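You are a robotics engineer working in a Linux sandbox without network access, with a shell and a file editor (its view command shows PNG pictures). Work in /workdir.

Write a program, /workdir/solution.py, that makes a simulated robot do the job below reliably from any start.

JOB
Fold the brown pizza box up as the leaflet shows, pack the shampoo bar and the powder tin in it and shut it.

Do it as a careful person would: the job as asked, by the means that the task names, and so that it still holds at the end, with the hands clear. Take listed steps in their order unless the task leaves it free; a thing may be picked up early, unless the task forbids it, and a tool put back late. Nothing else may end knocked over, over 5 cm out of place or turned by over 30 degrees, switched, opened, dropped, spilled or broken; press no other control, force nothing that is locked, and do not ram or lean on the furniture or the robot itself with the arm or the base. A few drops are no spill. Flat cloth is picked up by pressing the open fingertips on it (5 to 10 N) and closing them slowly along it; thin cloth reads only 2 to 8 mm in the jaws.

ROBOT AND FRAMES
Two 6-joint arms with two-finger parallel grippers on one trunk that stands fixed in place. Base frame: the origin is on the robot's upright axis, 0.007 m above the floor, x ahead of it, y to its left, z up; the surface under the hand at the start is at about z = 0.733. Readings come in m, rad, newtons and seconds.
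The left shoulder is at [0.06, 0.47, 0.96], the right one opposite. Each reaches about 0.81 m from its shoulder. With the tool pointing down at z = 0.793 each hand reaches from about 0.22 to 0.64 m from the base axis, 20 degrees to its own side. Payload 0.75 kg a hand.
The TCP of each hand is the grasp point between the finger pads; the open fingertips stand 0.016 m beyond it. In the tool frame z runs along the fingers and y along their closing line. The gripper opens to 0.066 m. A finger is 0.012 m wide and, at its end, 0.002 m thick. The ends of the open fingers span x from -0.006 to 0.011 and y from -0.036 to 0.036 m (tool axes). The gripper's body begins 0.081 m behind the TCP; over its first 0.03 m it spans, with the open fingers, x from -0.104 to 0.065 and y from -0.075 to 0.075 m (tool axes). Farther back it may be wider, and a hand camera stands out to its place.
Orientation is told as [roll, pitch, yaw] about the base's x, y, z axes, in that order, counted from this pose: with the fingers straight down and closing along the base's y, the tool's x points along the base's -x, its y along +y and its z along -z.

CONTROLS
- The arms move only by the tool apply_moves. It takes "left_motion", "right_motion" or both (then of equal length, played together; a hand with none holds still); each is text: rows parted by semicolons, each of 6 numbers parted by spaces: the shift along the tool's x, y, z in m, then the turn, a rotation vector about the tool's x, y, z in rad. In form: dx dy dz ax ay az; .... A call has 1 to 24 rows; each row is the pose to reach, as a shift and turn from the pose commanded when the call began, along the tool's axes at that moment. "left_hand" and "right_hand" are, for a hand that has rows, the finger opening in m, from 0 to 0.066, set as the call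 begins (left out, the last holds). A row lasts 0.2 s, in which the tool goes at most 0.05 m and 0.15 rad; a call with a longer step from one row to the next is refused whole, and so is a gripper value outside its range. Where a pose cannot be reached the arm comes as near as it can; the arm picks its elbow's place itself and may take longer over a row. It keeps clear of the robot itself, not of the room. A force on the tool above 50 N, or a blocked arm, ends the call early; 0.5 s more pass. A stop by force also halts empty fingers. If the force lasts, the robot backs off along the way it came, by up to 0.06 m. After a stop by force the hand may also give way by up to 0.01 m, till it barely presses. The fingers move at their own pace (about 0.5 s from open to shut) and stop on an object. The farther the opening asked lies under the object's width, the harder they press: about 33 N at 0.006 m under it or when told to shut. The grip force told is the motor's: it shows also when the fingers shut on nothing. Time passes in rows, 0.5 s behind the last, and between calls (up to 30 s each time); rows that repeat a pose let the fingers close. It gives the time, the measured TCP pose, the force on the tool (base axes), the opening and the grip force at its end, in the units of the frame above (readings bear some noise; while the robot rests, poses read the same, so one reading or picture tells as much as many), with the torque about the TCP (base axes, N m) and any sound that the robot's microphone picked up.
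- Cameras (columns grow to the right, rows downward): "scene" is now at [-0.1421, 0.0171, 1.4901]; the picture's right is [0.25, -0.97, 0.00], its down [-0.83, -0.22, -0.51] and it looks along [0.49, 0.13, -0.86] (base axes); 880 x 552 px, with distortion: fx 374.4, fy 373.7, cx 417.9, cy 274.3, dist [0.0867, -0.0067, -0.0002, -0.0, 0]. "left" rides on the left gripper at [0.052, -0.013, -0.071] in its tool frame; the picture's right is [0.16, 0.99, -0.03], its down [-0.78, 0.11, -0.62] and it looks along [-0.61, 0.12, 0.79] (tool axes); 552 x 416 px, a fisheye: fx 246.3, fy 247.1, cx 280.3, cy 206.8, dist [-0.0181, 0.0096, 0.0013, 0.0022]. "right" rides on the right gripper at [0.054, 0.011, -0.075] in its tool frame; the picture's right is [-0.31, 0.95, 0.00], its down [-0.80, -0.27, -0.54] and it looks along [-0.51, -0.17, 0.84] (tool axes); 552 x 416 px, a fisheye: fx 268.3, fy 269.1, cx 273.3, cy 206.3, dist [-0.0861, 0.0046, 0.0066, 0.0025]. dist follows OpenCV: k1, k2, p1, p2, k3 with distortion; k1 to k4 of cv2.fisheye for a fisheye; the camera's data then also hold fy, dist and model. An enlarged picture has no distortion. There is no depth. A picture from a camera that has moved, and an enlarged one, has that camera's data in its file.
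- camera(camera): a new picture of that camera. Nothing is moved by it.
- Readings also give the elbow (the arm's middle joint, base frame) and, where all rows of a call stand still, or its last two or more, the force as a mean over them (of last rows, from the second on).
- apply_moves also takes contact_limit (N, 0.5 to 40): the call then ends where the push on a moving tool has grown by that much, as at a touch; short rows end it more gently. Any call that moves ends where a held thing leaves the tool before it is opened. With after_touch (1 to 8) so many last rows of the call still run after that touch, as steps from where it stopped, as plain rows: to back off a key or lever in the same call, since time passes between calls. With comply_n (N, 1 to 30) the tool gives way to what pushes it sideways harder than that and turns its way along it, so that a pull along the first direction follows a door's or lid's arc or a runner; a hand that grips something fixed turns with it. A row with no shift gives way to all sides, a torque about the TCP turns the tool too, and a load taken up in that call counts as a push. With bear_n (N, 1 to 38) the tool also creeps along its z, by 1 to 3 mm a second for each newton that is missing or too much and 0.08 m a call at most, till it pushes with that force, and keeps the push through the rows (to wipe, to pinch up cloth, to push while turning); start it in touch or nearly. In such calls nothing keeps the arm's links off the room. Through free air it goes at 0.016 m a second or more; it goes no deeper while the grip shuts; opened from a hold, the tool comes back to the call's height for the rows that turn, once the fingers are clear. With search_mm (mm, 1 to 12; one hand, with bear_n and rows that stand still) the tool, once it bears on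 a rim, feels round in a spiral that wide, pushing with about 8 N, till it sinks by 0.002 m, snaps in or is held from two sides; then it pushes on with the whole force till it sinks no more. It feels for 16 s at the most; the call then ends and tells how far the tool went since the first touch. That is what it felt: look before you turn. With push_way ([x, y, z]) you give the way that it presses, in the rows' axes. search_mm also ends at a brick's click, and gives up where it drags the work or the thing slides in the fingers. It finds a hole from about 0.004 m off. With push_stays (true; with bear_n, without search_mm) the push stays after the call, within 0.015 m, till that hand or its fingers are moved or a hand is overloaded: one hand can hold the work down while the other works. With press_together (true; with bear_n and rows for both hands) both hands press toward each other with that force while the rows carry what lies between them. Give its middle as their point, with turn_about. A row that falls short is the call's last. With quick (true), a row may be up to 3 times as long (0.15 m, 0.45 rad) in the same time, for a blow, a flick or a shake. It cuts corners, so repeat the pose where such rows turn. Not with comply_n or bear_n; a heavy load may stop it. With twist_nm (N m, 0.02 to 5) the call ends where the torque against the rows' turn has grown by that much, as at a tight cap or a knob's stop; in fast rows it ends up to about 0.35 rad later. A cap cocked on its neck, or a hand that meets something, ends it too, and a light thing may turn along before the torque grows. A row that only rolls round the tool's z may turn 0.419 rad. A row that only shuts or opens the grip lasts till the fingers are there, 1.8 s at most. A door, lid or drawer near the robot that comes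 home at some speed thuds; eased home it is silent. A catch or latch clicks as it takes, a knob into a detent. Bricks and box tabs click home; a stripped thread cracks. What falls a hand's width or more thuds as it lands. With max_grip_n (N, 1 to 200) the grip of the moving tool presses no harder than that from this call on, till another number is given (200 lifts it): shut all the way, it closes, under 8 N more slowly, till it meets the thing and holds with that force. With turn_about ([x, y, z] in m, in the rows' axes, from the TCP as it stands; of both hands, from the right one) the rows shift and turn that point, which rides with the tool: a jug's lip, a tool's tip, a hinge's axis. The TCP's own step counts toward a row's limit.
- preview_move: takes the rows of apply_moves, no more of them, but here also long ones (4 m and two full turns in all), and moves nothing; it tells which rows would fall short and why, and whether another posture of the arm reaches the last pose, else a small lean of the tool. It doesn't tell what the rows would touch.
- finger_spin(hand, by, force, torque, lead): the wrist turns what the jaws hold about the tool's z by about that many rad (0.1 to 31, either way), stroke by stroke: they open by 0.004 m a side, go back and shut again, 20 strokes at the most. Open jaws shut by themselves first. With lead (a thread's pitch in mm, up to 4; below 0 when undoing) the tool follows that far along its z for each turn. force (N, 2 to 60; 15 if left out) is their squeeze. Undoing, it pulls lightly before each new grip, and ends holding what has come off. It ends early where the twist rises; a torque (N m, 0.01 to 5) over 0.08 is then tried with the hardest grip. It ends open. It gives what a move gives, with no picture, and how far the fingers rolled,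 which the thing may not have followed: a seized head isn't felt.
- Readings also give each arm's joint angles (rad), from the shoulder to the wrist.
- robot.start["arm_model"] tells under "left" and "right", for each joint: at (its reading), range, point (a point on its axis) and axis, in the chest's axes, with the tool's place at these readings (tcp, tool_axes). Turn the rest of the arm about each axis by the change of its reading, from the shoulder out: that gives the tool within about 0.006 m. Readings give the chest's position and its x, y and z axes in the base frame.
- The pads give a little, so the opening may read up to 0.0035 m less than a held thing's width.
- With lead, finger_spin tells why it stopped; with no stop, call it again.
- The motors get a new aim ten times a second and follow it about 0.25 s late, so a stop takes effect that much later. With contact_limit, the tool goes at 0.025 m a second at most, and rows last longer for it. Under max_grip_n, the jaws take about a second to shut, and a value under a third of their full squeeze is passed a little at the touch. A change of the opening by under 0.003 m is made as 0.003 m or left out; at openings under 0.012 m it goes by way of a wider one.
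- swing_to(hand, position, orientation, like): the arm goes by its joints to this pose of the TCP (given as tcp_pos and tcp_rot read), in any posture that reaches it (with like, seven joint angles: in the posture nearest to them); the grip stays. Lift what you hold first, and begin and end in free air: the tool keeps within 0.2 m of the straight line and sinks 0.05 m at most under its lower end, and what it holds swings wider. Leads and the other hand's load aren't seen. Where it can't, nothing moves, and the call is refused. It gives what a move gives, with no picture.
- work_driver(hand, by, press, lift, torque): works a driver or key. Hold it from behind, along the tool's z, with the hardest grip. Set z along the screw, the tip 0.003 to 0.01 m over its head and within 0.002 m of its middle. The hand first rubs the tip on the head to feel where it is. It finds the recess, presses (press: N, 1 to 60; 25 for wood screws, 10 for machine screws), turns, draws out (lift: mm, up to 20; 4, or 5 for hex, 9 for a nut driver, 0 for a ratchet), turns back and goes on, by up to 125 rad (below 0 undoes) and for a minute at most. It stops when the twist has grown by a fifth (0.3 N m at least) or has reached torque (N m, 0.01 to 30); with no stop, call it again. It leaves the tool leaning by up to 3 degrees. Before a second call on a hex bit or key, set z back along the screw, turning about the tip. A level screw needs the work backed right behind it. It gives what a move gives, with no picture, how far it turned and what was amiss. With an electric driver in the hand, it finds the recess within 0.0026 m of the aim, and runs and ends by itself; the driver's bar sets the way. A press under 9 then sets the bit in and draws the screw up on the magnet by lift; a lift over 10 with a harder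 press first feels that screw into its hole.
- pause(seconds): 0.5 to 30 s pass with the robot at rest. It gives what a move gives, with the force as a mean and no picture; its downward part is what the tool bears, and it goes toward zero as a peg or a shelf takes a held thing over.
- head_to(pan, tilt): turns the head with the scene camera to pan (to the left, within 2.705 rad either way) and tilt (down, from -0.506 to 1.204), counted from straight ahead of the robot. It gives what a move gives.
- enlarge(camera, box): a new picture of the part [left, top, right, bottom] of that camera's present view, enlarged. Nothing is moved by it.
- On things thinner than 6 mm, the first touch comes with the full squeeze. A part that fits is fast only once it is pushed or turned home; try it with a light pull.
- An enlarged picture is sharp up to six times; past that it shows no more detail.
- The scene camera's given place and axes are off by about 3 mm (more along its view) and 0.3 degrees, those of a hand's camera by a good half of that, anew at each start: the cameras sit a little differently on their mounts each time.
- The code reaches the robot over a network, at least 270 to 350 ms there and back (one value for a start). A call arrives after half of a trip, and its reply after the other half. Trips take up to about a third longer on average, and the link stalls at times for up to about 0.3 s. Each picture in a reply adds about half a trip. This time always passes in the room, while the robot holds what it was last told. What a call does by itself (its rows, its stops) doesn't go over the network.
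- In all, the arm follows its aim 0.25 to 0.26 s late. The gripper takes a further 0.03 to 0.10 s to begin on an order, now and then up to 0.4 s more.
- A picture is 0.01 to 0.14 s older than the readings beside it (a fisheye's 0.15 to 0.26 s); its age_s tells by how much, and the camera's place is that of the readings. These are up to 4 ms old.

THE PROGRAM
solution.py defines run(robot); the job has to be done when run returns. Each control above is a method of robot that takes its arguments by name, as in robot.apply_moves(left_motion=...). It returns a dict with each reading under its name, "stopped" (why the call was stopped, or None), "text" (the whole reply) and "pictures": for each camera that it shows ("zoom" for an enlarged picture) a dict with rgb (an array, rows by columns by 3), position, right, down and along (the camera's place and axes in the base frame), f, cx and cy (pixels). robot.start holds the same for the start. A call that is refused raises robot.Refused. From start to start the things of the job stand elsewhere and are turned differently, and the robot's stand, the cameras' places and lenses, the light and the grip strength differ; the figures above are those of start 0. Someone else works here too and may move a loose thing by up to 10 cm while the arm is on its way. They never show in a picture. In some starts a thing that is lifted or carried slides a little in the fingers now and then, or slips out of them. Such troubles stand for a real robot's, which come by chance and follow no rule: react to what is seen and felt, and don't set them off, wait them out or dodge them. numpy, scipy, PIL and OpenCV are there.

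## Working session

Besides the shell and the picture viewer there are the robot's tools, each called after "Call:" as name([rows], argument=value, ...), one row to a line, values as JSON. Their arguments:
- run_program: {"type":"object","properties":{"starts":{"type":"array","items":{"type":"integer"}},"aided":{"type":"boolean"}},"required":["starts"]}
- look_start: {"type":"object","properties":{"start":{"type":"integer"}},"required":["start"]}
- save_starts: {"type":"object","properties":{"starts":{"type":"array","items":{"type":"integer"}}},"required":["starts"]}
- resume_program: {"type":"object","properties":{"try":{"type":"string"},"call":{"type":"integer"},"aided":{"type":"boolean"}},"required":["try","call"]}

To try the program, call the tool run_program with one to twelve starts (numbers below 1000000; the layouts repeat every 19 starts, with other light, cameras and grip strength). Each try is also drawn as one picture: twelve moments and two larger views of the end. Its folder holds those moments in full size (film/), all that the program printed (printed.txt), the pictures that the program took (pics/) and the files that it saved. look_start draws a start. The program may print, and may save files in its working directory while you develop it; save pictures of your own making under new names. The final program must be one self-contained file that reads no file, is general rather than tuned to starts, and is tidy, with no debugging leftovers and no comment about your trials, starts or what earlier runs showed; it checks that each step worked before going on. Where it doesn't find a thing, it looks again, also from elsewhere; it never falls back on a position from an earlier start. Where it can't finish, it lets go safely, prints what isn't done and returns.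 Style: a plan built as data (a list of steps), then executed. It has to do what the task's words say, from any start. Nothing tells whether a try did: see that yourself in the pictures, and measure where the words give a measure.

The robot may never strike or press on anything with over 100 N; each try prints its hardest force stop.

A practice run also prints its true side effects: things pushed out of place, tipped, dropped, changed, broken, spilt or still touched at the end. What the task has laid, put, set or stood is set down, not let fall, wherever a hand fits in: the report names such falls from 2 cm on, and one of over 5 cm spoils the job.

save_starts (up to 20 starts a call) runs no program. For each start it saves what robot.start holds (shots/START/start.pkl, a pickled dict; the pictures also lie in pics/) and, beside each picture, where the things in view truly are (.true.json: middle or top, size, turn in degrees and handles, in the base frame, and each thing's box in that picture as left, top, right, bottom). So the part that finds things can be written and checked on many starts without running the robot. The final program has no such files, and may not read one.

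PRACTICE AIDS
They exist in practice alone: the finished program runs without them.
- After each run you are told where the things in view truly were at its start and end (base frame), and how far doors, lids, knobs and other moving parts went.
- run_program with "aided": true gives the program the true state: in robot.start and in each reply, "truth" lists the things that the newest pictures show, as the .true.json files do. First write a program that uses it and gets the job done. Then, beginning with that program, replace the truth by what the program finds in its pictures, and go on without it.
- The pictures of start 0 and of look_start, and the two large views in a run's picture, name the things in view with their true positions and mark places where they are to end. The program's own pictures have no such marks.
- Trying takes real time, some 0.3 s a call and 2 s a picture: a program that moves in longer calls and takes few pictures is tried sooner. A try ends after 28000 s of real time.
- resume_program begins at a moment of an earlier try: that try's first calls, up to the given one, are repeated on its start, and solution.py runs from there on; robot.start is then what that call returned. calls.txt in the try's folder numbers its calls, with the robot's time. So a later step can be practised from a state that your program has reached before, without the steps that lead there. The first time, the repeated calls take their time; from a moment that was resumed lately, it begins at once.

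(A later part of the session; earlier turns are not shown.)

```bash
cd /workdir && cat src/10_geometry.py src/20_robot.py src/90_plan.py && cat ed.py mk.py
```

```text
"""Folds the pizza box, packs the shampoo bar and the powder tin in it and shuts it.

Lengths are in mm, forces in N and angles in degrees; only the arms' joint angles are in rad.
A pose is a 4 x 4 matrix. The job is the list PLAN at the end, which run() works through.
"""
import contextlib
import copy
import itertools
import re
from collections import ChainMap, namedtuple

import cv2
import numpy as np
from scipy.ndimage import map_coordinates
from scipy.optimize import least_squares
from scipy.signal import fftconvolve
from scipy.spatial import cKDTree
from scipy.spatial.transform import Rotation


class Trouble(Exception):
    """The step in hand cannot go on as planned."""


# ------------------------------------------------------------------------------------ geometry

X, Y, Z = np.eye(3)


def sin(angle):
    return np.sin(np.radians(angle))


def cos(angle):
    return np.cos(np.radians(angle))


def unit(vector):
    return vector / np.maximum(np.linalg.norm(vector, axis=-1, keepdims=True), 1e-9)


def heading(vector):
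    return np.degrees(np.arctan2(vector[1], vector[0]))


def turn(vector):
    """The rotation matrix of a rotation vector."""
    return cv2.Rodrigues(np.radians(np.asarray(vector, float)))[0]


def turn_of(axes):
    """The rotation vector of a rotation matrix or a pose."""
    return Rotation.from_matrix(axes[:3, :3]).as_rotvec(degrees=True)


def pose(point=(0, 0, 0), axes=np.eye(3)):
    result = np.eye(4)
    result[:3, :3], result[:3, 3] = axes, point
    return result


def inverse(place):
    return pose(-place[:3, :3].T @ place[:3, 3], place[:3, :3].T)


def carry(place, points):
    """Points given in a pose's own axes, in the axes that the pose is given in."""
    return np.asarray(points, float) @ place[:3, :3].T + place[:3, 3]


def swung(point, vector):
    """The motion that turns things about a point."""
    return pose(point, turn(vector)) @ pose(-np.asarray(point, float))


def shifted(place, by):
    return pose(by) @ place


def with_axes(place, other):
    return pose(place[:3, 3], other[:3, :3])


def nudge(numbers):
    """The pose of three shifts and a rotation vector."""
    return pose(numbers[:3], turn(numbers[3:6]))


def difference(start, end):
    """The shift and rotation vector from one pose to another, in the axes of the first."""
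    change = inverse(start) @ end
    return np.r_[change[:3, 3], turn_of(change)]


def subdivided(paths, stride, swivel, least=1):
    """Paths of equal length, cut into steps that are short enough in all of them."""
    result = [[] for _ in paths]
    for index in range(len(paths[0]) - 1):
        changes = np.array([difference(path[index], path[index + 1]) for path in paths])
        sizes = np.linalg.norm(changes.reshape(-1, 2, 3), axis=2) / (stride, swivel)
        count = max(least, int(np.ceil(sizes.max())))
        for rows, path, change in zip(result, paths, changes):
            rows += [path[index] @ nudge(change * k / count) for k in range(1, count + 1)]
    return result


def upright(toward_x, toward_y, spin):
    """Axes of a hand whose body leans toward +x and +y; at spin 0 it closes along y."""
    return turn(-toward_y * X) @ turn(toward_x * Y) @ turn(spin * Z) @ np.diag([-1., 1, -1])


def leaning(azimuth, lean, spin=0):
    """Axes of a hand whose body leans toward an azimuth; at spin 0 its camera is underneath."""
    return turn(azimuth * Z) @ upright(lean, 0, spin + 180)


def pointing(along, closing):
    """Axes of a hand from the way of its fingers and their closing line."""
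    along = unit(np.asarray(along, float))
    closing = unit(closing - along * np.dot(closing, along))
    return np.stack([np.cross(closing, along), closing, along], axis=1)


# --------------------------------------------------------------------------------------- robot

SHOULDERS = {'left': np.array([60, 470, 960.]), 'right': np.array([60, -470, 960.])}
UPPER_ARM, FOREARM, ELBOW_SKEW = 305.85, 300.0, 0.196
TCP_TO_TIP = pose((3, 0, 16))
WRIST_TO_TIP = np.array([3, 0, 215.7])
JOINT_LOW = np.array([-3.05, -1.81, 0.035, -3.05, -1.83, -3.05])
JOINT_HIGH = np.array([3.05, 1.22, 3.1, 3.05, 2.19, 3.05])
JOINT_LAG = np.array([5.4, 12.5, 6.5, 2, 1.3, 6]) / 1000
JOINT_SAG = np.array([0, 9, -4, 0, 6, 0]) / 1000
JOINT_STIFFNESS = np.array([43, 265, 227, 78, 37, 10.4]) * 1000
WIDE_OPEN, FULL_SQUEEZE = 66, 200
ROWS_PER_CALL, ROW_STRIDE, ROW_SWIVEL = 24, 46, 8.2
HAND_BODY = (((-36, -78, -128), (30, 78, -97)), ((35, -26, -104), (63, 26, -76)),
             ((-107, -22, -166), (-43, 22, -121)), ((-36, -40, -216), (30, 40, -128)))
FINGER_LEVELS = (0, 5, 10, 16, 22, 29, 36, 44, 53, 97)
NO_PUSH = np.zeros(3)

Stroke = namedtuple('Stroke', 'arm path push', defaults=[None])


def hand_blocks(opening):
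    """Low and high corners of blocks that fill a hand's shape, in the fingertips' axes."""
    blocks = list(HAND_BODY)
    for start, end in zip(FINGER_LEVELS, FINGER_LEVELS[1:]):
        half, thick = (np.interp(end, (0, 53, 97), sizes) for sizes in ((5.5, 24, 28), (3, 24, 27)))
        for inner in (opening / 2, -opening / 2 - thick):
            blocks.append(((-half, inner, -end), (half, inner + thick, -start)))
    return np.array(blocks, float).swapaxes(0, 1)


class Arm:
    """One arm. Its poses are those of the point between the fingertips."""

    def __init__(self, link, name):
        self.link, self.name = link, name
        self.sense = 1 if name == 'right' else -1
        self.shoulder = SHOULDERS[name]
        self.rest = pose((300, -500 * self.sense, 1020), upright(0, 0, 0))
        self.offsets, self.mount, self.drop = np.zeros(6), np.eye(4), 0
        self.lead, self.push = np.zeros(6), NO_PUSH
        self.command = self.aim = self.first_reading = self.reading
        self.wanted = self.joints_for(self.aim)

    def told(self, key):
        return np.array(self.link.reply[f'{self.name}_{key}'], float)

    @property
    def reading(self):
        axes = Rotation.from_euler('xyz', self.told('tcp_rot')).as_matrix() @ upright(0, 0, 0)
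        return pose(self.told('tcp_pos') * 1000, axes) @ TCP_TO_TIP

    @property
    def tip(self):
        """Where the fingertips truly are."""
        return shifted(self.pose_at(self.joints_for(self.reading) + self.offsets), -self.drop * Z)

    @property
    def miss(self):
        return self.tip[:3, 3] - self.aim[:3, 3]

    @property
    def opening(self):
        return float(self.told('gripper_width')) * 1000

    def chain(self, joints):
        """Each joint's axis and a point on it, and the pose of the fingertips."""
        angles = np.degrees(joints + (0, ELBOW_SKEW, -ELBOW_SKEW, 0, 0, 0))
        ways = (self.sense * Z, Y, Y, self.sense * Z, Y, self.sense * Z)
        axes, point, lines = np.eye(3), self.shoulder, []
        for angle, way, length in zip(angles, ways, (0, UPPER_ARM, FOREARM, 0, 0, 0)):
            lines.append((axes @ way, point))
            axes = axes @ turn(angle * way)
            point = point + length * axes[:, 2]
        return np.array(lines), pose(point + axes @ WRIST_TO_TIP, axes)

    def pose_at(self, joints):
        return self.chain(joints)[1]

    def screens(self):
        """Poses and corners of blocks that cover the hand and the arm's two links."""
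        lines = self.chain(self.joints_for(self.tip))[0]
        links = [(pose(start, pointing(end - start, lines[1, 0])),
                  np.array([[(-half, -half, -half)], [(half, half, FOREARM + half)]]))
                 for start, end, half in zip(lines[1:3, 1], lines[2:4, 1], (62, 40))]
        return [(self.tip, hand_blocks(self.opening) + [[[-3]], [[3]]]), *links]

    def stretch(self, place):
        """How far a pose takes the wrist from the shoulder."""
        return np.linalg.norm(carry(place, -WRIST_TO_TIP) - self.shoulder)

    def drawn_in(self, place):
        """A pose, brought toward the shoulder on its own level if it lies beyond reach."""
        wrist = carry(place, -WRIST_TO_TIP) - self.shoulder
        excess = np.hypot(*wrist[:2]) - np.sqrt((UPPER_ARM + FOREARM - 4) ** 2 - wrist[2] ** 2)
        return shifted(place, -max(excess, 0) * unit(wrist * (1, 1, 0)))

    def eased(self, place):
        """A pose, leant a little toward the shoulder if that is needed to reach it."""
        axis = unit(np.cross(self.shoulder - place[:3, 3], place[:3, 2]))
        for lean in np.arange(0, 9, 0.5):
            leant = swung(place[:3, 3], lean * axis) @ place
            if self.stretch(leant) < UPPER_ARM + FOREARM - 3:
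                return leant
        raise Trouble(f'the work is out of reach of the {self.name} hand')

    def joints_for(self, place):
        wrist = carry(place, -WRIST_TO_TIP) - self.shoulder
        straightness = (wrist @ wrist - UPPER_ARM ** 2 - FOREARM ** 2) / (2 * UPPER_ARM * FOREARM)
        bend = np.arccos(np.clip(straightness, -1, 1))
        waist = np.arctan2(wrist[1], wrist[0])
        upper = (np.arctan2(np.hypot(*wrist[:2]), wrist[2])
                 - np.arctan2(FOREARM * np.sin(bend), UPPER_ARM + FOREARM * np.cos(bend)))
        hand = (turn(np.degrees(waist) * Z) @ turn(np.degrees(upper + bend) * Y)).T @ place[:3, :3]
        return np.array([self.sense * waist, upper - ELBOW_SKEW, bend + ELBOW_SKEW,
                         self.sense * np.arctan2(hand[1, 2], hand[0, 2]),
                         np.arccos(np.clip(hand[2, 2], -1, 1)),
                         self.sense * np.arctan2(hand[2, 1], -hand[2, 0])])

    def leeway(self, place):
        """Least angle (rad) by which a pose stays off the joints' ends and a straight arm."""
        joints = self.joints_for(place)
        return min(*(joints - JOINT_LOW), *(JOINT_HIGH - joints),
                   joints[2] - ELBOW_SKEW - 0.1, joints[4] - 0.05)

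    def roomiest(self, choices, points):
        """Of some axes, the first that leave the joints room at all the points, else the best."""
        return max(choices, key=lambda axes: min(0.25, *(self.leeway(pose(point, axes))
                                                         for point in points)))

    def orders_for(self, path, push):
        """What to command so that the soft joints follow a path and end pushing as asked."""
        push = self.push if push is None else np.asarray(push, float)
        orders = []
        for place, force in zip(path, np.linspace(self.push, push, len(path) + 1)[1:]):
            joints = self.joints_for(shifted(place, self.drop * Z))
            lines = self.chain(joints)[0]
            joints += np.cross(lines[:, 0], place[:3, 3] - lines[:, 1]) @ force / JOINT_STIFFNESS
            self.lead = np.clip(self.lead + 4 * (joints - self.wanted), -JOINT_LAG, JOINT_LAG)
            self.wanted = joints
            orders.append(self.pose_at(joints - self.offsets - JOINT_SAG + self.lead))
        self.aim, self.push = path[-1], push
        return orders

    def motion_for(self, orders):
        """The argument of apply_moves that takes this arm through some commanded poses."""
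        start, *ends = (place @ inverse(TCP_TO_TIP) for place in (self.command, *orders))
        rows = [difference(start, end) * np.repeat([0.001, np.radians(1)], 3) for end in ends]
        return {f'{self.name}_motion': '; '.join(' '.join(map('{:.6f}'.format, row)) for row in rows)}

    def renew_push(self):
        """Gives its last command again: a stop of either arm takes the push from both."""
        order, self.command = self.command, self.reading
        orders, = subdivided([[self.command, order]], ROW_STRIDE, ROW_SWIVEL, 2)
        self.link.call('apply_moves', **self.motion_for(orders))
        self.command = order

    def move(self, *path, push=None, grip=None, squeeze=FULL_SQUEEZE, **pace):
        """Goes through the poses in straight lines; with none it stays and works the grip."""
        jaws = None if grip is None else {f'{self.name}_hand': min(grip, WIDE_OPEN) / 1000,
                                          'max_grip_n': squeeze}
        self.link.play(Stroke(self, path or [self.aim], push), jaws=jaws, **pace)

    def grip_card(self, *path, **manner):
        """Shuts the jaws on the faces of a panel."""
        self.move(*path, grip=0, **manner)
        if not 0.6 < self.opening < 16:
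            raise Trouble('the card is not between the fingers')

    def travel(self, *path, grip=None):
        """Goes through free air, rolling the hand the way round that its wrist allows."""
        route, path = [], list(map(self.drawn_in, path))
        for start, end in zip((self.aim, *path), path):
            rolls = self.joints_for(start)[5], self.joints_for(end)[5]
            tilt = unit(np.cross(start[:3, 2], end[:3, 2])) * np.degrees(
                np.arccos(np.clip(start[:3, 2] @ end[:3, 2], -1, 1)))
            way = end[:3, 3] - start[:3, 3]
            count = 1 + int(max(np.linalg.norm(way) / 35, np.linalg.norm(tilt) / 5,
                                abs(rolls[1] - rolls[0]) / 0.11))
            for share in np.arange(1, count) / count:
                joints = self.joints_for(pose(start[:3, 3] + share * way,
                                              turn(share * tilt) @ start[:3, :3]))
                joints[5] = np.interp(share, (0, 1), rolls)
                joints[1:3] += np.array([-0.5, 1]) * max(0, 0.35 - joints[2])
                route.append(self.pose_at(joints))
            route.append(end)
        self.move(*route, push=NO_PUSH, grip=grip, stride=42, swivel=7.8)

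    def settle(self):
        """Comes at the aim with every joint from a known side, to tell what is truly commanded."""
        aim = self.aim
        aside = self.pose_at(self.joints_for(aim) - 2.5 * JOINT_LAG * (1, 1, -1, 1, 1, 1))
        self.move(aside, aside, aim, aim, aim)
        self.command = self.pose_at(self.joints_for(self.reading) - JOINT_SAG + self.lead)

    def give_way(self, unloaded):
        """Takes up the pose in which a broken-off move has left the arm."""
        self.aim, self.push = self.tip, NO_PUSH
        if unloaded:
            self.command = self.reading

    def gauge(self):
        """Learns its error in height from a touch on something that lies exactly at the aim."""
        self.drop = np.clip(self.drop + self.miss[2], -4, 4)

    def hop(self, target, level, grip=None):
        """Rises to a height, crosses over and comes down to a pose in free air."""
        above = [shifted(place, (level - place[2, 3]) * Z)
                 for place in (self.aim, target) if place[2, 3] < level - 1]
        self.travel(*above, target, grip=grip)
        self.settle()

    def park(self):
        if not np.allclose(self.aim, self.rest):
            self.travel(self.rest)

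    def unwind(self):
        """Parks the arm, by way of its joints if its wrist has come to bend the other way."""
        joints = np.delete(self.told('joint angles'), 2)
        if np.abs(joints - self.joints_for(self.reading)).max() > 1:
            self.link.call('swing_to', hand=self.name, position=(self.rest[:3, 3] / 1000).tolist(),
                           orientation=[0, 0, 0],
                           like=np.insert(self.joints_for(self.rest), 2, 0).tolist())
            self.give_way(unloaded=True)
        self.park()


class Link:
    """The robot's controls: both arms, moved alone or together, and the cameras."""

    def __init__(self, robot):
        self.robot, self.reply = robot, robot.start
        self.left, self.right = Arm(self, 'left'), Arm(self, 'right')
        self.clicks = 0

    def call(self, control, **arguments):
        try:
            reply = getattr(self.robot, control)(**arguments)
        except self.robot.Refused as refusal:
            raise Trouble(f'{control} was refused: {refusal}') from refusal
        self.reply = {**self.reply, **reply}
        self.clicks += str(reply.get('heard')).count('click')
        return reply

    def play(self, *strokes, jaws=None, stride=30, swivel=5.7, rows=1):
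        """Plays the strokes together, with at least so many rows from one pose to the next."""
        arms = [stroke.arm for stroke in strokes]
        paths = subdivided([[stroke.arm.aim, *stroke.path] for stroke in strokes],
                           stride, swivel, rows)
        paths = [list(map(arm.eased, path)) for arm, path in zip(arms, paths)]
        orders = [stroke.arm.orders_for(path, stroke.push) for stroke, path in zip(strokes, paths)]
        while orders[0]:
            orders = subdivided([[arm.command, *rest] for arm, rest in zip(arms, orders)],
                                ROW_STRIDE, ROW_SWIVEL)
            done = self.send(arms, [rest[:ROWS_PER_CALL] for rest in orders], jaws or {})
            orders, jaws = [rest[done:] for rest in orders], None
        for arm in arms:
            if np.linalg.norm(arm.miss) > 25:
                arm.give_way(unloaded=True)
                raise Trouble(f'the {arm.name} hand did not get where it was sent')

    def send(self, arms, orders, jaws):
        """One call of apply_moves. Returns how many of its rows are done with."""
        motions = ChainMap(*(arm.motion_for(rows) for arm, rows in zip(arms, orders)))
        reply = self.call('apply_moves', **motions, **jaws)
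        stop = reply['stopped'] or ''
        ending = stop or ''.join(re.findall(r'\w+ hand out of reach.*', reply['text']))
        row = re.search(r'row (\d+)', ending)
        done = int(row[1]) if row else len(orders[0])
        for arm, rows in zip(arms, orders):
            arm.command = arm.reading if stop or ending and not arm.push.any() else rows[done - 1]
        if 'left the tool' in stop:
            for arm in {self.left, self.right} - set(arms):
                arm.renew_push()
            return max(done - 1, 1)
        if not ending or re.search(r'short by 0\.00\d* m and 0\.0(?:[0-3]\d*)? rad', ending):
            return done
        for arm in (self.left, self.right) if stop else arms:
            arm.give_way(unloaded=bool(stop))
        raise Trouble(ending)


# ------------------------------------------------------------------------------------- the plan
# A step is tried until its check passes. If it never does, work goes back to the step named in
# `setback`, and from there on whatever no longer passes its check is done again.

Step = namedtuple('Step', 'name action arguments check prepare tries setback',
                  defaults=[None, 4, None])
MOST_SETBACKS = 4


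def blank_found(job):
    return job.box is not None


def calibrated(job):
    return job.calibrated


def folded_to(crease, least, span=(0, 115), others=()):
    """A check that a crease, looked for within a span of angles, rests at no less than one."""
    return lambda job: job.look({**dict(others), crease: span}).angles[crease] >= least


def side_upright(side):
    return folded_to(f'{side} side', 72, (45, 110), {f'{side} {end} ear': (-24, 4) for end in ENDS})


def standing_at(stand):
    return lambda job: slide_box(job, stand)


PLAN = [
    Step('find the flat box', find_blank, (), blank_found),
    Step('calibrate on it', calibrate, (), calibrated),
    Step('raise the far side', raise_side, ('far',), folded_to('far side', 52), tow_blank),
    Step('crease the far side', crease_side, ('far',), side_upright('far'),
         standing_at(SIDE_STAND)),
    Step('raise the near side', raise_side, ('near',), folded_to('near side', 52),
         standing_at(SIDE_STAND)),
    Step('crease the near side', crease_side, ('near',), side_upright('near'),
         standing_at(SIDE_STAND)),
    *(Step(f'fold the {side} {end} ear in', fold_ear, (side, end, tilt),
           folded_to(f'{side} {end} ear', 72), standing_at(EAR_STAND))
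      for side, end, tilt in (('far', 'front', 6), ('far', 'back', 0),
                              ('near', 'front', -18), ('near', 'back', 0))),
    Step('raise the front wall', raise_front, (), folded_to('front wall', 28, (0, 100)),
         standing_at(EAR_STAND)),
    Step('roll and lock the front wall', lock_front, (), front_locked, roll_front),
    Step('raise the back wall', raise_back_wall, (), folded_to('back wall', 22, (0, 70))),
    Step('fold the near wing', fold_lid_panel, ('near wing', (-104, -228), -10, (90, 90)),
         folded_to('near wing', 45), standing_at(WING_STAND)),
    Step('crease the near wing', crease_wing, ('near',), folded_to('near wing', 85.5),
         standing_at(WING_STAND)),
    Step('fold the far wing', fold_lid_panel, ('far wing', (104, -228), 17, (65, 65)),
         folded_to('far wing', 45), standing_at(PACKING_STAND)),
    Step('crease the far wing', crease_wing, ('far',), folded_to('far wing', 84.5),
         standing_at(PACKING_STAND)),
    Step('fold the flap', fold_lid_panel, ('flap', (0, -286), 0, (None, 20)),
         folded_to('flap', 45), standing_at(PACKING_STAND)),
    Step('see that the front wall holds', clear_view, (), front_locked,
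         standing_at(PACKING_STAND), tries=1, setback='roll and lock the front wall'),
    *(Step(f'pack the {name}', pack, (name,), packed(name), tries=6) for name in GOODS),
    Step('crease the lid', crease_lid, (), folded_to('lid', 23, (0, 70)),
         standing_at(PACKING_STAND), tries=1, setback='crease the near wing'),
    Step('shut the lid', press_lid, (), stays_shut, tuck_flap, tries=3),
]


def let_go(job):
    """Opens both hands and draws them back from whatever they touch, as far as they will go."""
    def ease_off(arm):
        spread = (WIDE_OPEN - arm.opening) / 2 * abs(arm.aim[2, 1])
        arm.move(shifted(arm.aim, (3 + spread) * Z), push=NO_PUSH, rows=3)

    def open_wide(arm):
        arm.move(grip=WIDE_OPEN, rows=3)

    def draw_back(arm):
        arm.travel(shifted(arm.aim @ pose(-50 * Z), 25 * Z))

    def rise(arm):
        arm.travel(job.lifted(arm.aim, 200))

    for arm in (job.right, job.left):
        low = job.box is not None and arm.aim[2, 3] < job.level(250)
        for stage in [ease_off, open_wide, draw_back, rise] * int(low) + [Arm.unwind, Arm.settle]:
            with contextlib.suppress(Trouble):
                stage(arm)


def perform(job, step, begun):
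    """Does a step until its check passes. One that was begun before may be done already."""
    for _ in range(step.tries):
        before = job.box
        try:
            if begun and step.check(job):
                return True
            if step.prepare:
                step.prepare(job)
            step.action(job, *step.arguments)
            if step.check(job):
                return True
            print(f'Trying to {step.name}: the check did not pass.')
        except Trouble as trouble:
            print(f'Trying to {step.name}: {trouble}.')
            let_go(job)
            job.box, begun = before and job.box.folded(before.angles), True
    return False


def run(robot):
    job, names = Job(robot), [step.name for step in PLAN]
    index = furthest = setbacks = 0
    while index < len(PLAN):
        step, furthest = PLAN[index], max(index, furthest)
        if perform(job, step, begun=index < furthest):
            index += 1
        elif step.setback and setbacks < MOST_SETBACKS:
            index, setbacks = names.index(step.setback), setbacks + 1
        else:
            let_go(job)
            print('Not done:', '; '.join(names[index:]) + '.')
            return
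    print('The box is folded, packed and shut.')
import glob
def rep(a,b,n=1):
    hits=[f for f in sorted(glob.glob('/workdir/src/*.py')) if a in open(f).read()]
    c=sum(open(f).read().count(a) for f in hits)
    if c!=n: print('!! FOUND',c,'times:',a[:70]); return
    for f in hits:
        s=open(f).read().replace(a,b); open(f,'w').write(s)
def fn(name,text):
    import re
    for f in sorted(glob.glob('/workdir/src/*.py')):
        s=open(f).read(); m=re.search(r'^( *)(def|class) '+name+r'\b.*\n((\1 +.*)?\n)*',s,re.M)
        if m:
            body=m[0].rstrip('\n'); end=m.start()+len(body)
            open(f,'w').write(s[:m.start()]+text.strip('\n')+s[end:] if text else s[:m.start()]+s[m.end():]); return
    print('!! no',name)
# python mk.py [until=..] [try=045_start4,045_start5 first=.. as=..] [extra=file]
import sys,glob,pickle
A=dict(a.split('=',1) for a in sys.argv[1:]); s=''.join(open(f).read() for f in sorted(glob.glob('/workdir/src/*.py'))); st={}
if 'final' not in A:
    for t in A['try'].split(',') if 'try' in A else []:
        t,_,own=t.partition(':')
        S=pickle.load(open(f"/workdir/runs/{t}/state.pkl",'rb')); first=[k for k in S if k.startswith(own or A['first'])][0]; b=pickle.loads(S[first])
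        print(t,'resume at call',b[5]); st[round(b[3]['time_s'],1)]=(A.get('as',first),S[first])
    s+=open('/workdir/dev/tail.py').read()+(open(A['extra']).read() if 'extra' in A else '')+f"\nUNTIL={A.get('until')!r}\nSAVED={st!r}\n"+(f"PLAN=[s._replace(tries={A['tries']}) for s in PLAN]\n" if 'tries' in A else '')
open('/workdir/solution.py','w').write(s); compile(s,'s','exec')
```

```bash
cd /workdir && cat src/30_box.py src/50_job.py dev/tail.py && cat dry.sh lg.sh sm.sh dev/dry2.py
```

```text
# ------------------------------------------------------------------------------------- the box
# The box's own axes start on the table under the middle of its base: x goes to the far side and
# y to the front wall. Outlines are those of the flat blank and begin with the panel's crease.

Panel = namedtuple('Panel', 'parent crease outline')
CARD = 3.0
HALF_WIDTH, HALF_LENGTH, WALL = 81.5, 76.6, 48.0
EAR_CREASE, ROLL_CREASE, FRONT_EDGE, LID_CREASE, FLAP_CREASE = 73.3, 131.4, 177.5, -124.6, -267.7
SIDES, ENDS = {'far': 1, 'near': -1}, {'front': 1, 'back': -1}


def blank_panels():
    def strip(parent, crease, start, end, half, end_half):
        return Panel(parent, crease,
                     np.array([(-half, start), (half, start), (end_half, end), (-end_half, end)]))

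    panels = {
        'base': strip(None, None, -HALF_LENGTH, HALF_LENGTH, HALF_WIDTH, HALF_WIDTH),
        'front wall': strip('base', 'front wall', HALF_LENGTH, HALF_LENGTH + WALL, 82.3, 82.3),
        'wall top': strip('front wall', 'roll', HALF_LENGTH + WALL, ROLL_CREASE, 78.5, 78.5),
        'inner wall': strip('wall top', 'roll', ROLL_CREASE, FRONT_EDGE, 78.5, 76),
        'back wall': strip('base', 'back wall', -HALF_LENGTH, LID_CREASE, HALF_WIDTH, HALF_WIDTH),
        'lid': strip('back wall', 'lid', LID_CREASE, FLAP_CREASE, 77, 77),
        'flap': strip('lid', 'flap', FLAP_CREASE, -306.8, 72.5, 61)}
    for side, sign in SIDES.items():
        for name, parent, outline in (
                ('side', 'base', [(81.5, -73.3), (81.5, 73.3), (129.6, 73.3), (129.6, -73.3)]),
                ('front ear', f'{side} side',
                 [(84.4, 73.3), (127.7, 73.3), (127.7, 112.5), (117.8, 132.9), (84.4, 132.9)]),
                ('back ear', f'{side} side',
                 [(84.4, -73.3), (127.7, -73.3), (127.7, -108), (118, -128.7), (84.4, -128.7)]),
                ('wing', 'lid', [(77, -260.5), (77, -130.5), (88, -133), (97, -140), (105.5, -151),
                                 (117.3, -174), (117.3, -245)])):
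            name = f'{side} {name}'
            panels[name] = Panel(parent, name, np.array(outline) * (sign, 1))
    return panels


def outward_normals(outline):
    normals = unit(np.roll(outline, -1, axis=0) - outline) @ [[0, -1], [1, 0]]
    return normals * np.sign(normals[0] @ (outline[0] - outline.mean(axis=0)))


def half_planes(outline):
    normals = outward_normals(outline)
    return np.resize(np.c_[normals, np.sum(normals * outline, axis=1)], (7, 3)).T


def within_panels(flat):
    """For each panel, which of its row of points (x, y of the flat blank) lie on it."""
    return (flat @ BOUNDS[:, :2] < BOUNDS[:, 2:]).all(axis=2)


def edge_samples(spacing=7):
    """Points along all outlines: each one's panel, place and outward normal."""
    rows = []
    for index, (_, _, outline) in enumerate(PANELS.values()):
        for start, end, normal in zip(outline, np.roll(outline, -1, 0), outward_normals(outline)):
            count = max(1, int(np.linalg.norm(end - start) / spacing))
            rows += [(index, *(start + (end - start) * (k + 0.5) / count), 0, *normal, 0)
                     for k in range(count)]
    rows = np.array(rows)
    return rows[:, 0].astype(int), rows[:, 1:4], rows[:, 4:]


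PANELS = blank_panels()
CREASES = {name: (np.r_[outline[0], 0], np.cross(Z, np.r_[outward_normals(outline)[0], 0]))
           for name, (_, _, outline) in PANELS.items()}
BOUNDS = np.array([half_planes(panel.outline) for panel in PANELS.values()])
EDGE_PANEL, EDGE_POINT, EDGE_NORMAL = edge_samples()
EDGE_IS_CUT = ~within_panels((EDGE_POINT + EDGE_NORMAL)[None, :, :2]).any(axis=0)


class Box:
    """Where the box stands and how far each of its creases is folded."""

    def __init__(self, place, angles=None):
        self.place = place
        self.angles = angles or {panel.crease: 0.0 for panel in PANELS.values()}

    def at(self, point, axes=np.eye(3)):
        return self.place @ pose(point, axes)

    def way(self, vector):
        return self.place[:3, :3] @ vector

    def folded(self, angles):
        return Box(self.place, {**self.angles, **angles})

    def moved(self, place):
        return Box(place, self.angles)

    def frames(self):
        """For each panel, the pose that takes its flat outline to the middle of its card."""
        frames = {}
        for name, panel in PANELS.items():
            point, axis = CREASES[name]
            parent = frames[panel.parent] if panel.parent else self.at(CARD / 2 * Z)
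            frames[name] = parent @ swung(point, axis * self.angles[panel.crease])
        return frames

    def stack(self):
        return np.array(list(self.frames().values()))

    def edge_points(self, chosen, flat):
        frames = self.stack()[EDGE_PANEL[chosen]]
        return np.einsum('nij,...nj->...ni', frames[:, :3, :3], flat) + frames[:, :3, 3]

    def outline(self):
        return self.edge_points(slice(None), EDGE_POINT)

    def first_hit(self, eye, points):
        """What share of the way to each point the line of sight goes before it meets card."""
        frames = self.stack()
        local = (np.r_[[eye], points] - frames[:, None, :3, 3]) @ frames[:, :3, :3]
        start, way = local[:, :1], local[:, 1:] - local[:, :1]
        share = (np.sign(start[..., 2]) * CARD / 2 - start[..., 2]) / (way[..., 2] + 1e-9)
        met = within_panels((start + share[..., None] * way)[..., :2]) & (share > 0)
        return np.where(met, share, np.inf).min(axis=0)


# ---------------------------------------------------------------------- looking and calibrating

BENCH = np.array([420, -50, 742.])
HEAD_POSES = ((0, 0.95), (-0.4, 0.85), (0.4, 0.85))
GOOD_LIKENESS, FINE_LIKENESS = 0.6, 0.87
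OVER_WALLS = 80
KEPT_BEND = 0.62
ARM_PLAY = np.repeat([0.5, 0.12], 3)

Sighting = namedtuple('Sighting', 'arm joints hand scale')


class Job:
    """The robot and what is known of the work."""

    def __init__(self, robot):
        self.link = Link(robot)
        self.arms = self.left, self.right = self.link.left, self.link.right
        self.head_poses = itertools.cycle(HEAD_POSES)
        self.scene_fix, self.calibrated = np.eye(4), False
        self.box = self.overview = self.stand = self.goal = None
        self.clutter, self.bends, self.goods, self.picks = np.empty((0, 3)), {}, {}, []

    def level(self, height):
        return self.box.place[2, 3] + height

    def lifted(self, place, height=OVER_WALLS):
        return shifted(place, max(0, self.level(height) - place[2, 3]) * Z)

    def expect(self, angles):
        self.box = self.box.folded(angles)

    def overbend(self, crease, usual):
        """How far to bend a crease so that it rests upright, going by how it sprang back before."""
        if crease in self.bends and self.box.angles[crease] > 70:
            usual = self.bends[crease] + (90 - self.box.angles[crease]) / KEPT_BEND
        self.bends[crease] = min(usual, 174)
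        return self.bends[crease]

    def view(self, picture, fix):
        axes = np.stack([picture[key] for key in ('right', 'down', 'along')], axis=1)
        place = pose(np.array(picture['position']) * 1000, Rotation.from_matrix(axes).as_matrix())
        screens = [PLATE, *self.left.screens(), *self.right.screens()]
        return View(picture['rgb'], fix @ place, picture, screens)

    def picture(self, camera):
        return self.link.call('camera', camera=camera)['pictures'][camera]

    def hand_view(self, arm):
        hand = shifted(arm.tip, arm.drop * Z) @ arm.mount
        return self.view(self.picture(arm.name), hand @ inverse(arm.reading))

    def survey(self):
        self.overview = self.view(self.picture('scene'), self.scene_fix)
        return self.overview

    def turn_head(self):
        pan, tilt = next(self.head_poses)
        self.link.call('head_to', pan=pan, tilt=tilt)
        self.survey()

    def close_up(self, points, margin=14):
        """An enlarged picture of the scene that takes in the given points."""
        pixels, size = self.overview.project(points), self.overview.size
        low, high = pixels.min(axis=0) - margin, pixels.max(axis=0) + margin
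        half = np.clip(max((high - low) / size), 1 / 6, 1) * size / 2
        middle = np.clip((low + high) / 2, half, size - half)
        frame = [int(edge) for edge in (*(middle - half), *(middle + half))]
        reply = self.link.call('enlarge', camera='scene', box=frame)
        return self.view(reply['pictures']['zoom'], self.scene_fix)

    def close_up_around(self, middle, reach):
        return self.close_up(middle + np.r_[reach, 0] * [(-1, -1, 0), (-1, 1, 0), (1, 0, 0)], 4)

    def box_view(self):
        return self.close_up(self.box.outline())

    def seek(self, turns):
        """Finds the box roughly, wherever on the bench it is."""
        middle = np.r_[BENCH[:2], self.box.place[2, 3]]
        plan = self.survey().from_above(middle, (400, 800), 4)
        box = searched(self.box, plan, turns)
        self.box = fitted(searched(box, plan, (-2, 0, 2)), self.overview, reaches=(5, 3, 2))

    def look(self, ranges=None):
        """Measures where the box stands, and the given creases within their ranges of angles."""
        ranges, freedoms = ranges or {}, SLIDING if self.calibrated else LEVEL
        wall, lid = self.box.angles['back wall'], self.box.angles['lid']
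        if wall > 0:
            ranges = {'back wall': (wall - 20, min(wall + 15, 90)), 'lid': (lid - 4, lid + 4), **ranges}
        for _ in range(3):
            view = self.box_view()
            box = fitted(self.box, view, freedoms)
            for _ in range(2):
                for crease, limits in ranges.items():
                    box = scanned(box, view, crease, *limits)
                box = fitted(box, view, freedoms, list(ranges), (6, 3))
                if likeness(box, view) > FINE_LIKENESS:
                    break
            if likeness(box, view) > GOOD_LIKENESS:
                self.box = box
                return box
            self.seek(range(-48, 49, 4))
        raise Trouble('the box is not to be made out')


def find_blank(job):
    job.turn_head()
    for arm in job.arms:
        arm.settle()
        arm.park()
    job.box = Box(pose(BENCH))
    job.seek(range(-180, 180, 4))
    job.look()


def certainty(blank, view, hand):
    """A matrix that scales an error of the hand's pose by how surely its camera would show it."""
    edges = visible_edges(blank, view)
    points = carry(inverse(hand), blank.edge_points(edges.chosen, edges.flat))
    slopes = edges.weights * np.array([
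        np.sum((view.project(carry(hand @ nudge(step), points)) - edges.pixels) * edges.normals, 1)
        for step in np.eye(6)])
    doubt = np.linalg.inv(slopes @ slopes.T + 1e-4 * np.eye(6)) + np.diag(ARM_PLAY ** 2)
    return np.linalg.cholesky(np.linalg.inv(doubt)).T


def viewpoints(job, arm, count=8):
    """Poses from which the hand's camera sees the blank well, in very different postures."""
    camera = job.view(job.link.robot.start['pictures'][arm.name], inverse(arm.first_reading))
    choices = []
    for x, y, height, forward, outward, spin in np.random.default_rng(0).uniform(
            (320, -330, 70, -25, -5, -160), (410, 150, 190, 10, 45, 160), (1000, 6)):
        place = pose((x, y, job.box.place[2, 3] + height),
                     upright(forward, -arm.sense * outward, spin))
        joints = arm.joints_for(place)
        if arm.leeway(place) > 0.25 and joints[4] * np.cos(joints[3]) > 0.3 and len(choices) < 300:
            view = camera.moved(place @ camera.place, [PLATE, (place, hand_blocks(WIDE_OPEN))])
            choices.append((np.linalg.det(certainty(job.box, view, place)), joints))
    if len(choices) < 4 * count:
        raise Trouble(f'the {arm.name} hand has no good view of the blank')
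    choices.sort(key=lambda choice: -choice[0])
    postures = np.array([joints for _, joints in choices[:len(choices) // 4]])
    chosen = [postures[0]]
    while len(chosen) < count:
        apart = np.linalg.norm((postures[:, None] - chosen) * (2, 2, 2, 2, 2, 1), axis=2)
        chosen.append(postures[apart.min(axis=1).argmax()])
    return [arm.pose_at(joints) for joints in sorted(chosen, key=lambda joints: joints[5])]


def solve_offsets(job, sightings, blank):
    """Fits the arms' joint offsets, their cameras' mounts and the blank's pose to the sightings.

    Returns the blank's pose and by how many standard errors each sighting disagrees.
    """
    spread = np.r_[np.tile(np.repeat([0.02, 0.05, 1.5, 0.2], 3), 2), 15, 15, 10, 1]

    def adopt(numbers):
        numbers = numbers * spread
        for arm, own in zip(job.arms, numbers[:24].reshape(2, 12)):
            arm.offsets, arm.mount = own[:6], nudge(own[6:])
        return blank @ pose(numbers[24:27], turn(numbers[27] * Z))

    def misses(numbers):
        place = adopt(numbers)
        return np.concatenate([
            scale @ difference(place @ hand, arm.pose_at(joints + arm.offsets) @ arm.mount)
            for arm, joints, hand, scale in sightings] + [numbers])

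    result = least_squares(misses, np.zeros(28), loss='soft_l1', f_scale=2, max_nfev=20)
    return adopt(result.x), np.sqrt(np.mean(result.fun[:-28].reshape(-1, 6) ** 2, axis=1))


def calibrate(job):
    """Uses the flat blank as a target to bring both arms and the scene camera into agreement."""
    before = blank = job.look()
    sightings, misses = [], [np.inf]
    for arm in (job.right, job.left):
        for place in viewpoints(job, arm):
            arm.travel(place, grip=WIDE_OPEN)
            arm.settle()
            view, hand = job.hand_view(arm), arm.tip @ arm.mount
            guesses = blank, searched(blank, view, (-4, 0, 4), FLOATING)
            seen = max((fitted(guess, view, FLOATING, (), (24, 16, 10, 6, 3, 2))
                        for guess in guesses), key=lambda box: support(box, view))
            if support(seen, view) > 20 and likeness(seen, view) > GOOD_LIKENESS:
                sightings.append(Sighting(arm, arm.joints_for(arm.reading),
                                          inverse(seen.place) @ hand, certainty(seen, view, hand)))
                found, misses = solve_offsets(job, sightings, before.place)
                blank = blank.moved(found)
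        arm.park()
    view = job.box_view()
    drift = np.abs(difference(before.place, fitted(before, view).place)).max()
    fewest = min(sum(sighting.arm is arm for sighting in sightings) for arm in job.arms)
    job.calibrated = drift < 1 and fewest >= 5 and np.median(misses) < 3
    if job.calibrated:
        apparent = fitted(before, view, FLOATING, (), (8, 4, 3, 2))
        job.scene_fix = blank.place @ inverse(apparent.place) @ job.scene_fix
        job.box = blank
        job.survey()




# ---- development tail
import pickle,time,sys,traceback
np.set_printoptions(precision=1,suppress=True,linewidth=200)
_f=open('log.txt','w')
def log(*a): print(*a,file=_f,flush=True)
TR={}; VIEWS={}; NP=[0]; NC=[0]; STATES={}; JOB=[None]; FRESH=set()
NAMES={'far side':'left side','near side':'right side','far front ear':'left front ear','near front ear':'right front ear','far back ear':'left back ear','near back ear':'right back ear','front wall':'front wall','roll':'inner wall','back wall':'back wall','lid':'lid','far wing':'left lid wing','near wing':'right lid wing','flap':'lid flap'}
SHORT=dict(zip(NAMES,'fs ns ffe nfe fbe nbe fw roll bw lid fwi nwi flap'.split()))
def note(r):
    if r.get('truth'): FRESH.clear()
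    for t in r.get('truth') or []:
        n=t['name'].replace('brown pizza ','').replace('box ',''); TR[n]=t; FRESH.add(n)
def tang(k):
    g=lambda n:TR.get(n,{}).get('now',0) or 0
    return (g('wall top')+g('inner wall'))/2 if k=='roll' else g(NAMES[k])
def tbox():
    if 'box' not in TR: return ''
    return f"{np.array(TR['box']['centre'])*1000} {TR['box'].get('yaw')}"
def angs(): return f"top={TR.get('wall top',{}).get('now',0):.0f} "+' '.join(f"{SHORT[k]}={tang(k):.0f}" for k in NAMES if abs(tang(k))>=1)
LAST={}
_call=Link.call
def call(s,c,**k):
    r=_call(s,c,**k); NP[0]+=len(r.get('pictures') or {}); NC[0]+=1; note(r)
    if c=='apply_moves' and JOB[0] and JOB[0].box is not None:
        job=JOB[0]; f=sys._getframe(1); st=[]
        while f and f.f_code.co_name!='perform':
            if f.f_code.co_name not in('send','play','move'): st.append(f'{f.f_code.co_name}:{f.f_lineno-f.f_code.co_firstlineno}')
            f=f.f_back
        out=f" m{NC[0]} {'/'.join(st[::-1][:2])}"
        for a in job.arms:
            if a.name+'_motion' in k:
                out+=f" {a.name[0]} {carry(inverse(job.box.place),a.tip[:3,3])} e{job.box.place[:3,:3].T@(a.tip[:3,3]-a.aim[:3,3])} r{job.box.place[:3,:3].T@turn_of(a.tip[:3,:3]@a.aim[:3,:3].T)} w{a.opening:.1f} F{np.round(a.told('contact_force')).astype(int)}"
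        ch={n:tang(n) for n in NAMES if abs(tang(n)-LAST.get(n,0))>1.5}; LAST.update(ch)
        out+=' '+' '.join(f'{SHORT[n]}={v:.0f}' for n,v in ch.items())
        if 'roll' in ch or 'lock_front' in out: out+=f" top={TR.get('wall top',{}).get('now',0):.0f}"+''.join('*'+SHORT[n] for n in list(NAMES)[:4]+['front wall','roll'] if NAMES[n] not in FRESH)
        if 'box' in TR:
            c=np.r_[np.array(TR['box']['centre'])*1000,TR['box'].get('yaw') or 0]
            if abs(c-LAST.get('box',0)).max()>1.5: LAST['box']=c; out+=f' box{c}'
        if r.get('heard'): out+=f" HEARD {r['heard']}"
        if r.get('stopped'): out+=' STOP '+r['stopped'][:90]
        for x in re.findall(r'hand out of reach.*?: (.*)',r['text']): out+=' SHORT '+x
        log(' '.join(out.split()).replace('[ ','[').replace('. ',' ').replace('.]',']'))
    return r
Link.call=call
_view=Job.view
def view(s,p,fix):
    v=_view(s,p,fix); VIEWS[NP[0]]=(fix,v.screens,s.box and (s.box.place,s.box.angles)); return v
Job.view=view
_look=Job.look
def look(s,ranges=None,*a,**k):
    t=time.process_time(); b=_look(s,ranges,*a,**k); VIEWS[NP[0]]+=((b.place,b.angles),ranges,{n:tang(n) for n in NAMES},dict(TR.get('box',{})))
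    e=np.r_[carry(b.place,(0,2,0))[:2]-np.array(TR['box']['centre'][:2])*1000,(heading(b.place[:,0])-(TR['box'].get('yaw') or 0))%360-180] if 'box' in TR else b.place[:3,3]
    log(f'L{NC[0]} pic{NP[0]} err{e}',' '.join(f'{SHORT[n]} {b.angles[n]:.0f}/{tang(n):.0f}' for n in ranges or {}),f'like {LIKE[0]:.2f} cpu{time.process_time()-t:.1f}'); return b
Job.look=look
LIKE=[0]; _like=likeness
def likeness(b,v): LIKE[0]=_like(b,v); return LIKE[0]
def freeze(job):
    d={k:v for k,v in job.__dict__.items() if k not in('link','arms','left','right','head_poses','overview','box')}
    d['stand']=d['stand'] and tuple(d['stand'])
    d=pickle.dumps(({k:({n:tuple(g) for n,g in v.items()} if k in('goods','packed') else v) for k,v in d.items()},job.box and (job.box.place,job.box.angles),[{k:v for k,v in a.__dict__.items() if k!='link'} for a in job.arms],
       {k:v for k,v in job.link.reply.items() if k not in('pictures','truth','text')},job.link.clicks,NC[0],TR)); return d
def thaw(robot,blob):
    d,box,arms,reply,clicks,NC[0],tr=pickle.loads(blob); TR.update(tr)
    for k,v in reply.items(): robot.start.setdefault(k,v)
    job=Job(robot); job.__dict__.update({k:({n:Thing(*g) for n,g in v.items()} if k in('goods','packed') else v) for k,v in d.items()}); job.box=Box(*box); job.link.clicks=clicks
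    for a,s in zip(job.arms,arms): a.__dict__.update(s)
    job.survey()
    if job.clutter is None or job.clutter.shape[1]==2: job.clutter=np.empty((0,3)) if job.clutter is None else np.insert(job.clutter,2,job.level(0),axis=1)
    return job
_perform,_run,_Job=perform,run,Job
class Halt(Exception): pass
SKIP=[None]
def perform(job,step,begun):
    if SKIP[0] and step.name!=SKIP[0]: return True
    SKIP[0]=None
    STATES.setdefault(step.name,freeze(job)); pickle.dump(STATES,open('state.pkl','wb'))
    log(f"S{NC[0]} t{job.link.reply['time_s']:.0f} {step.name} | {tbox()} {angs()}")
    if UNTIL and step.name.startswith(UNTIL): raise Halt
    if 'before' in globals(): before(job,step)
    return _perform(job,step,begun)
def run(robot):
    t=robot.start['time_s']; SKIP[0],STATE=SAVED[min(SAVED,key=lambda k:abs(k-t))] if t>1 else (None,None)
    note(robot.start); job=JOB[0]=thaw(robot,STATE) if STATE else _Job(robot)
    globals()['Job']=lambda robot:job
    try:
        with contextlib.suppress(Halt): _run(robot)
        if 'extra' in globals(): extra(job)
    except Exception: print(traceback.format_exc()[-900:])
    log(f"S{NC[0]} t{job.link.reply['time_s']:.0f} end | {tbox()} {angs()} cpu {time.process_time():.0f}")
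    pickle.dump(VIEWS,open('views.pkl','wb'))
python dev/dry2.py "(394,-185,3),(362,-185,3),(372,-175,3),(378,-45,4),(368,-45,3)" "(379,-298,-10),(356,-298,0),(367,-212,-4),(378,-202,2),(358,-197,-6),(646,-350,-21)" "(379,-320,7),(362,-252,3),(367,-175,0),(374,-158,2),(353,-159,-3)" "(410,-230,24),(374,-162,9),(377,-162,10),(378,-45,4),(378,-45,4)"
# lg.sh run from-pattern [n] : log lines without free-air moves
sed -n "/^S.*$2/,\$p" runs/$1/log.txt | grep -v "/hop:4\|/park:\|/travel:" | head -${3:-40} | sed 's/ like /~/; s/ cpu[0-9.]*$//; s/^\(m[0-9]*\) [a-z_]*:/\1 :/' | sed "s, r\[[^]]*\],,g" | cut -c1-${4:-135}
# sm.sh NNN : last state line of each start of a run
for d in runs/$1_*; do echo "$(basename $d) $(grep '^S' $d/log.txt | tail -1 | cut -c1-170)"; done
exec(open('/workdir/dev/vt.py').read())
import traceback,os
# kinematic dry run: python dev/dry2.py "flat x,y,yaw" "roll" "pack" [z]
JOINT_STIFFNESS=JOINT_STIFFNESS*1e6
OUT=[]; ROLL=[]
class Fake:
    class Refused(Exception): pass
    start=pickle.load(open('/workdir/shots/4/start.pkl','rb'))
    def pause(s,**k): return {}
g=np.stack(np.meshgrid(*[np.linspace(0,1,4)]*3),-1).reshape(-1,3); BODY=np.concatenate([np.array(a)+(np.array(c)-a)*g for a,c in HAND_BODY])
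def gap(P,blocks): return np.linalg.norm(np.maximum(0,np.maximum(blocks[0]-P[:,None],P[:,None]-blocks[1])),axis=2).min()
def dry(stands,z=736,easel=None,steps=None):
    job=Job(Fake()); W={a:66 for a in job.arms}; M={}; P={s:pose((x,y,z),turn(a*Z)) for s,(x,y,a) in zip((SIDE_STAND,EAR_STAND,ROLLING_STAND,WING_STAND,PACKING_STAND),stands)}; Q={}
    job.box=Box(P[SIDE_STAND]); job.look=lambda r={},**k:(job.expect({n:35 for n in r if "side" in n and job.n>8 and job.box.angles[n]<5}),job.box)[1]; globals()['stand_place']=lambda j,s:P[s]; job.link.clicks=2; globals()["clutter"]=lambda j:np.zeros((0,3))
    def low(k,v):
        if v<M.get(k,(999,))[0]:
            f=sys._getframe()
            while f and f.f_code is not step.action.__code__: f=f.f_back
            M[k]=(v,f.f_lineno-f.f_code.co_firstlineno if f else 0)
    def play(*strokes,**kw):
        for row in zip(*subdivided([[s.arm.aim,*s.path] for s in strokes],20,6)):
            N={a:a.aim for a in job.arms}; N.update({s.arm:T for s,T in zip(strokes,row)})
            for s in strokes:
                a=s.arm; T=N[a]; B=carry(T,BODY); n=a.name[0]; o=job.arms[a is job.left]
                low(n+'.reach',606-a.stretch(T)); low(n+'.table',B[:,2].min()-z+5); low(n+'.plate',gap(B,PLATE[1])); low('hands',gap(carry(inverse(N[o]),B),hand_blocks(W[o])))
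                E=carry(inverse(job.box.place),np.r_[B,[T[:3,3]]]); E=E[E[:,2]<280]
                if len(E): k=(E[:,0]-.54*E[:,2]).argmax(); OUT.append((round(E[k,0]-.54*E[k,2]),round(E[k,1]),round(E[k,2])))
                if n=='r': ROLL.append(round(np.degrees(a.joints_for(T)[5])))
                if easel is not None:
                    E=carry(inverse(easel),B); low(n+'.easel',np.maximum(abs(E[:,1])-210,E[:,2]*cos(61.5)-E[:,0]*sin(61.5)).min())
        Link.play(job.link,*strokes,**kw)
    job.link.play=play
    def send(arms,orders,options):
        for a,o in zip(arms,orders):
            for T in o:
                a.command=T; n=a.name[0]; q=a.joints_for(T); low(n+'.sing',np.degrees(q[4])); low(n+'.jump',50-np.degrees(abs(q-Q.get(a,q)).max())); Q[a]=q
                for j in range(6): low(f'{n}.q{j}',np.degrees(min(q[j]-JOINT_LOW[j],JOINT_HIGH[j]-q[j]))*2)
        for a in arms:
            T=a.pose_at(a.joints_for(a.command)+JOINT_SAG-a.lead)@inverse(TCP_TO_TIP); W[a]=options.get(a.name+'_hand',W[a]/1000)*1000; w=W[a]
            if w==0 and 'crease' in step.name and 'slide_box' not in str(traceback.extract_stack()): w=40
            if w==0 and 'curl' in step.name: w=48
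            if w==0 and 'side' in step.name and job.n<12 and 'slide_box' not in str(traceback.extract_stack()): w=52
            w=w or (8 if 'lock' in step.name else 2)
            job.n+=1; job.link.reply={**job.link.reply,a.name+'_tcp_pos':T[:3,3]/1000,a.name+'_tcp_rot':Rotation.from_matrix(T[:3,:3]@upright(0,0,0)).as_euler('xyz'),a.name+'_gripper_width':w/1000}
        return len(orders[0])
    job.link.send=send; step=PLAN[0]; job.n=0
    for a in job.arms: a.park()
    for step in PLAN[2:]:
        if 'pack' in step.name or 'see that' in step.name: continue
        M.clear(); job.n=0; OUT.clear(); ROLL.clear()
        try:
            if step.prepare and step.prepare is not tow_blank: step.prepare(job)
            job.n=0; step.action(job,*step.arguments)
        except Trouble as t: M[str(t)]=(0,0)
        bad=' '.join(f'{k}={round(v)}@{l}' for k,(v,l) in M.items() if v<14)
        if bad or 'V' in os.environ: print('  ',step.name,bad,*([max(OUT),min(ROLL),max(ROLL)] if 'V' in os.environ else []))
if __name__=='__main__':
    for a in sys.argv[1:]:
        v=eval(a); print(v); dry(v[:5],easel=pose((*v[5][:2],736),turn(v[5][2]*Z))@pose((-96,0,0)) if len(v)>5 else None)
```

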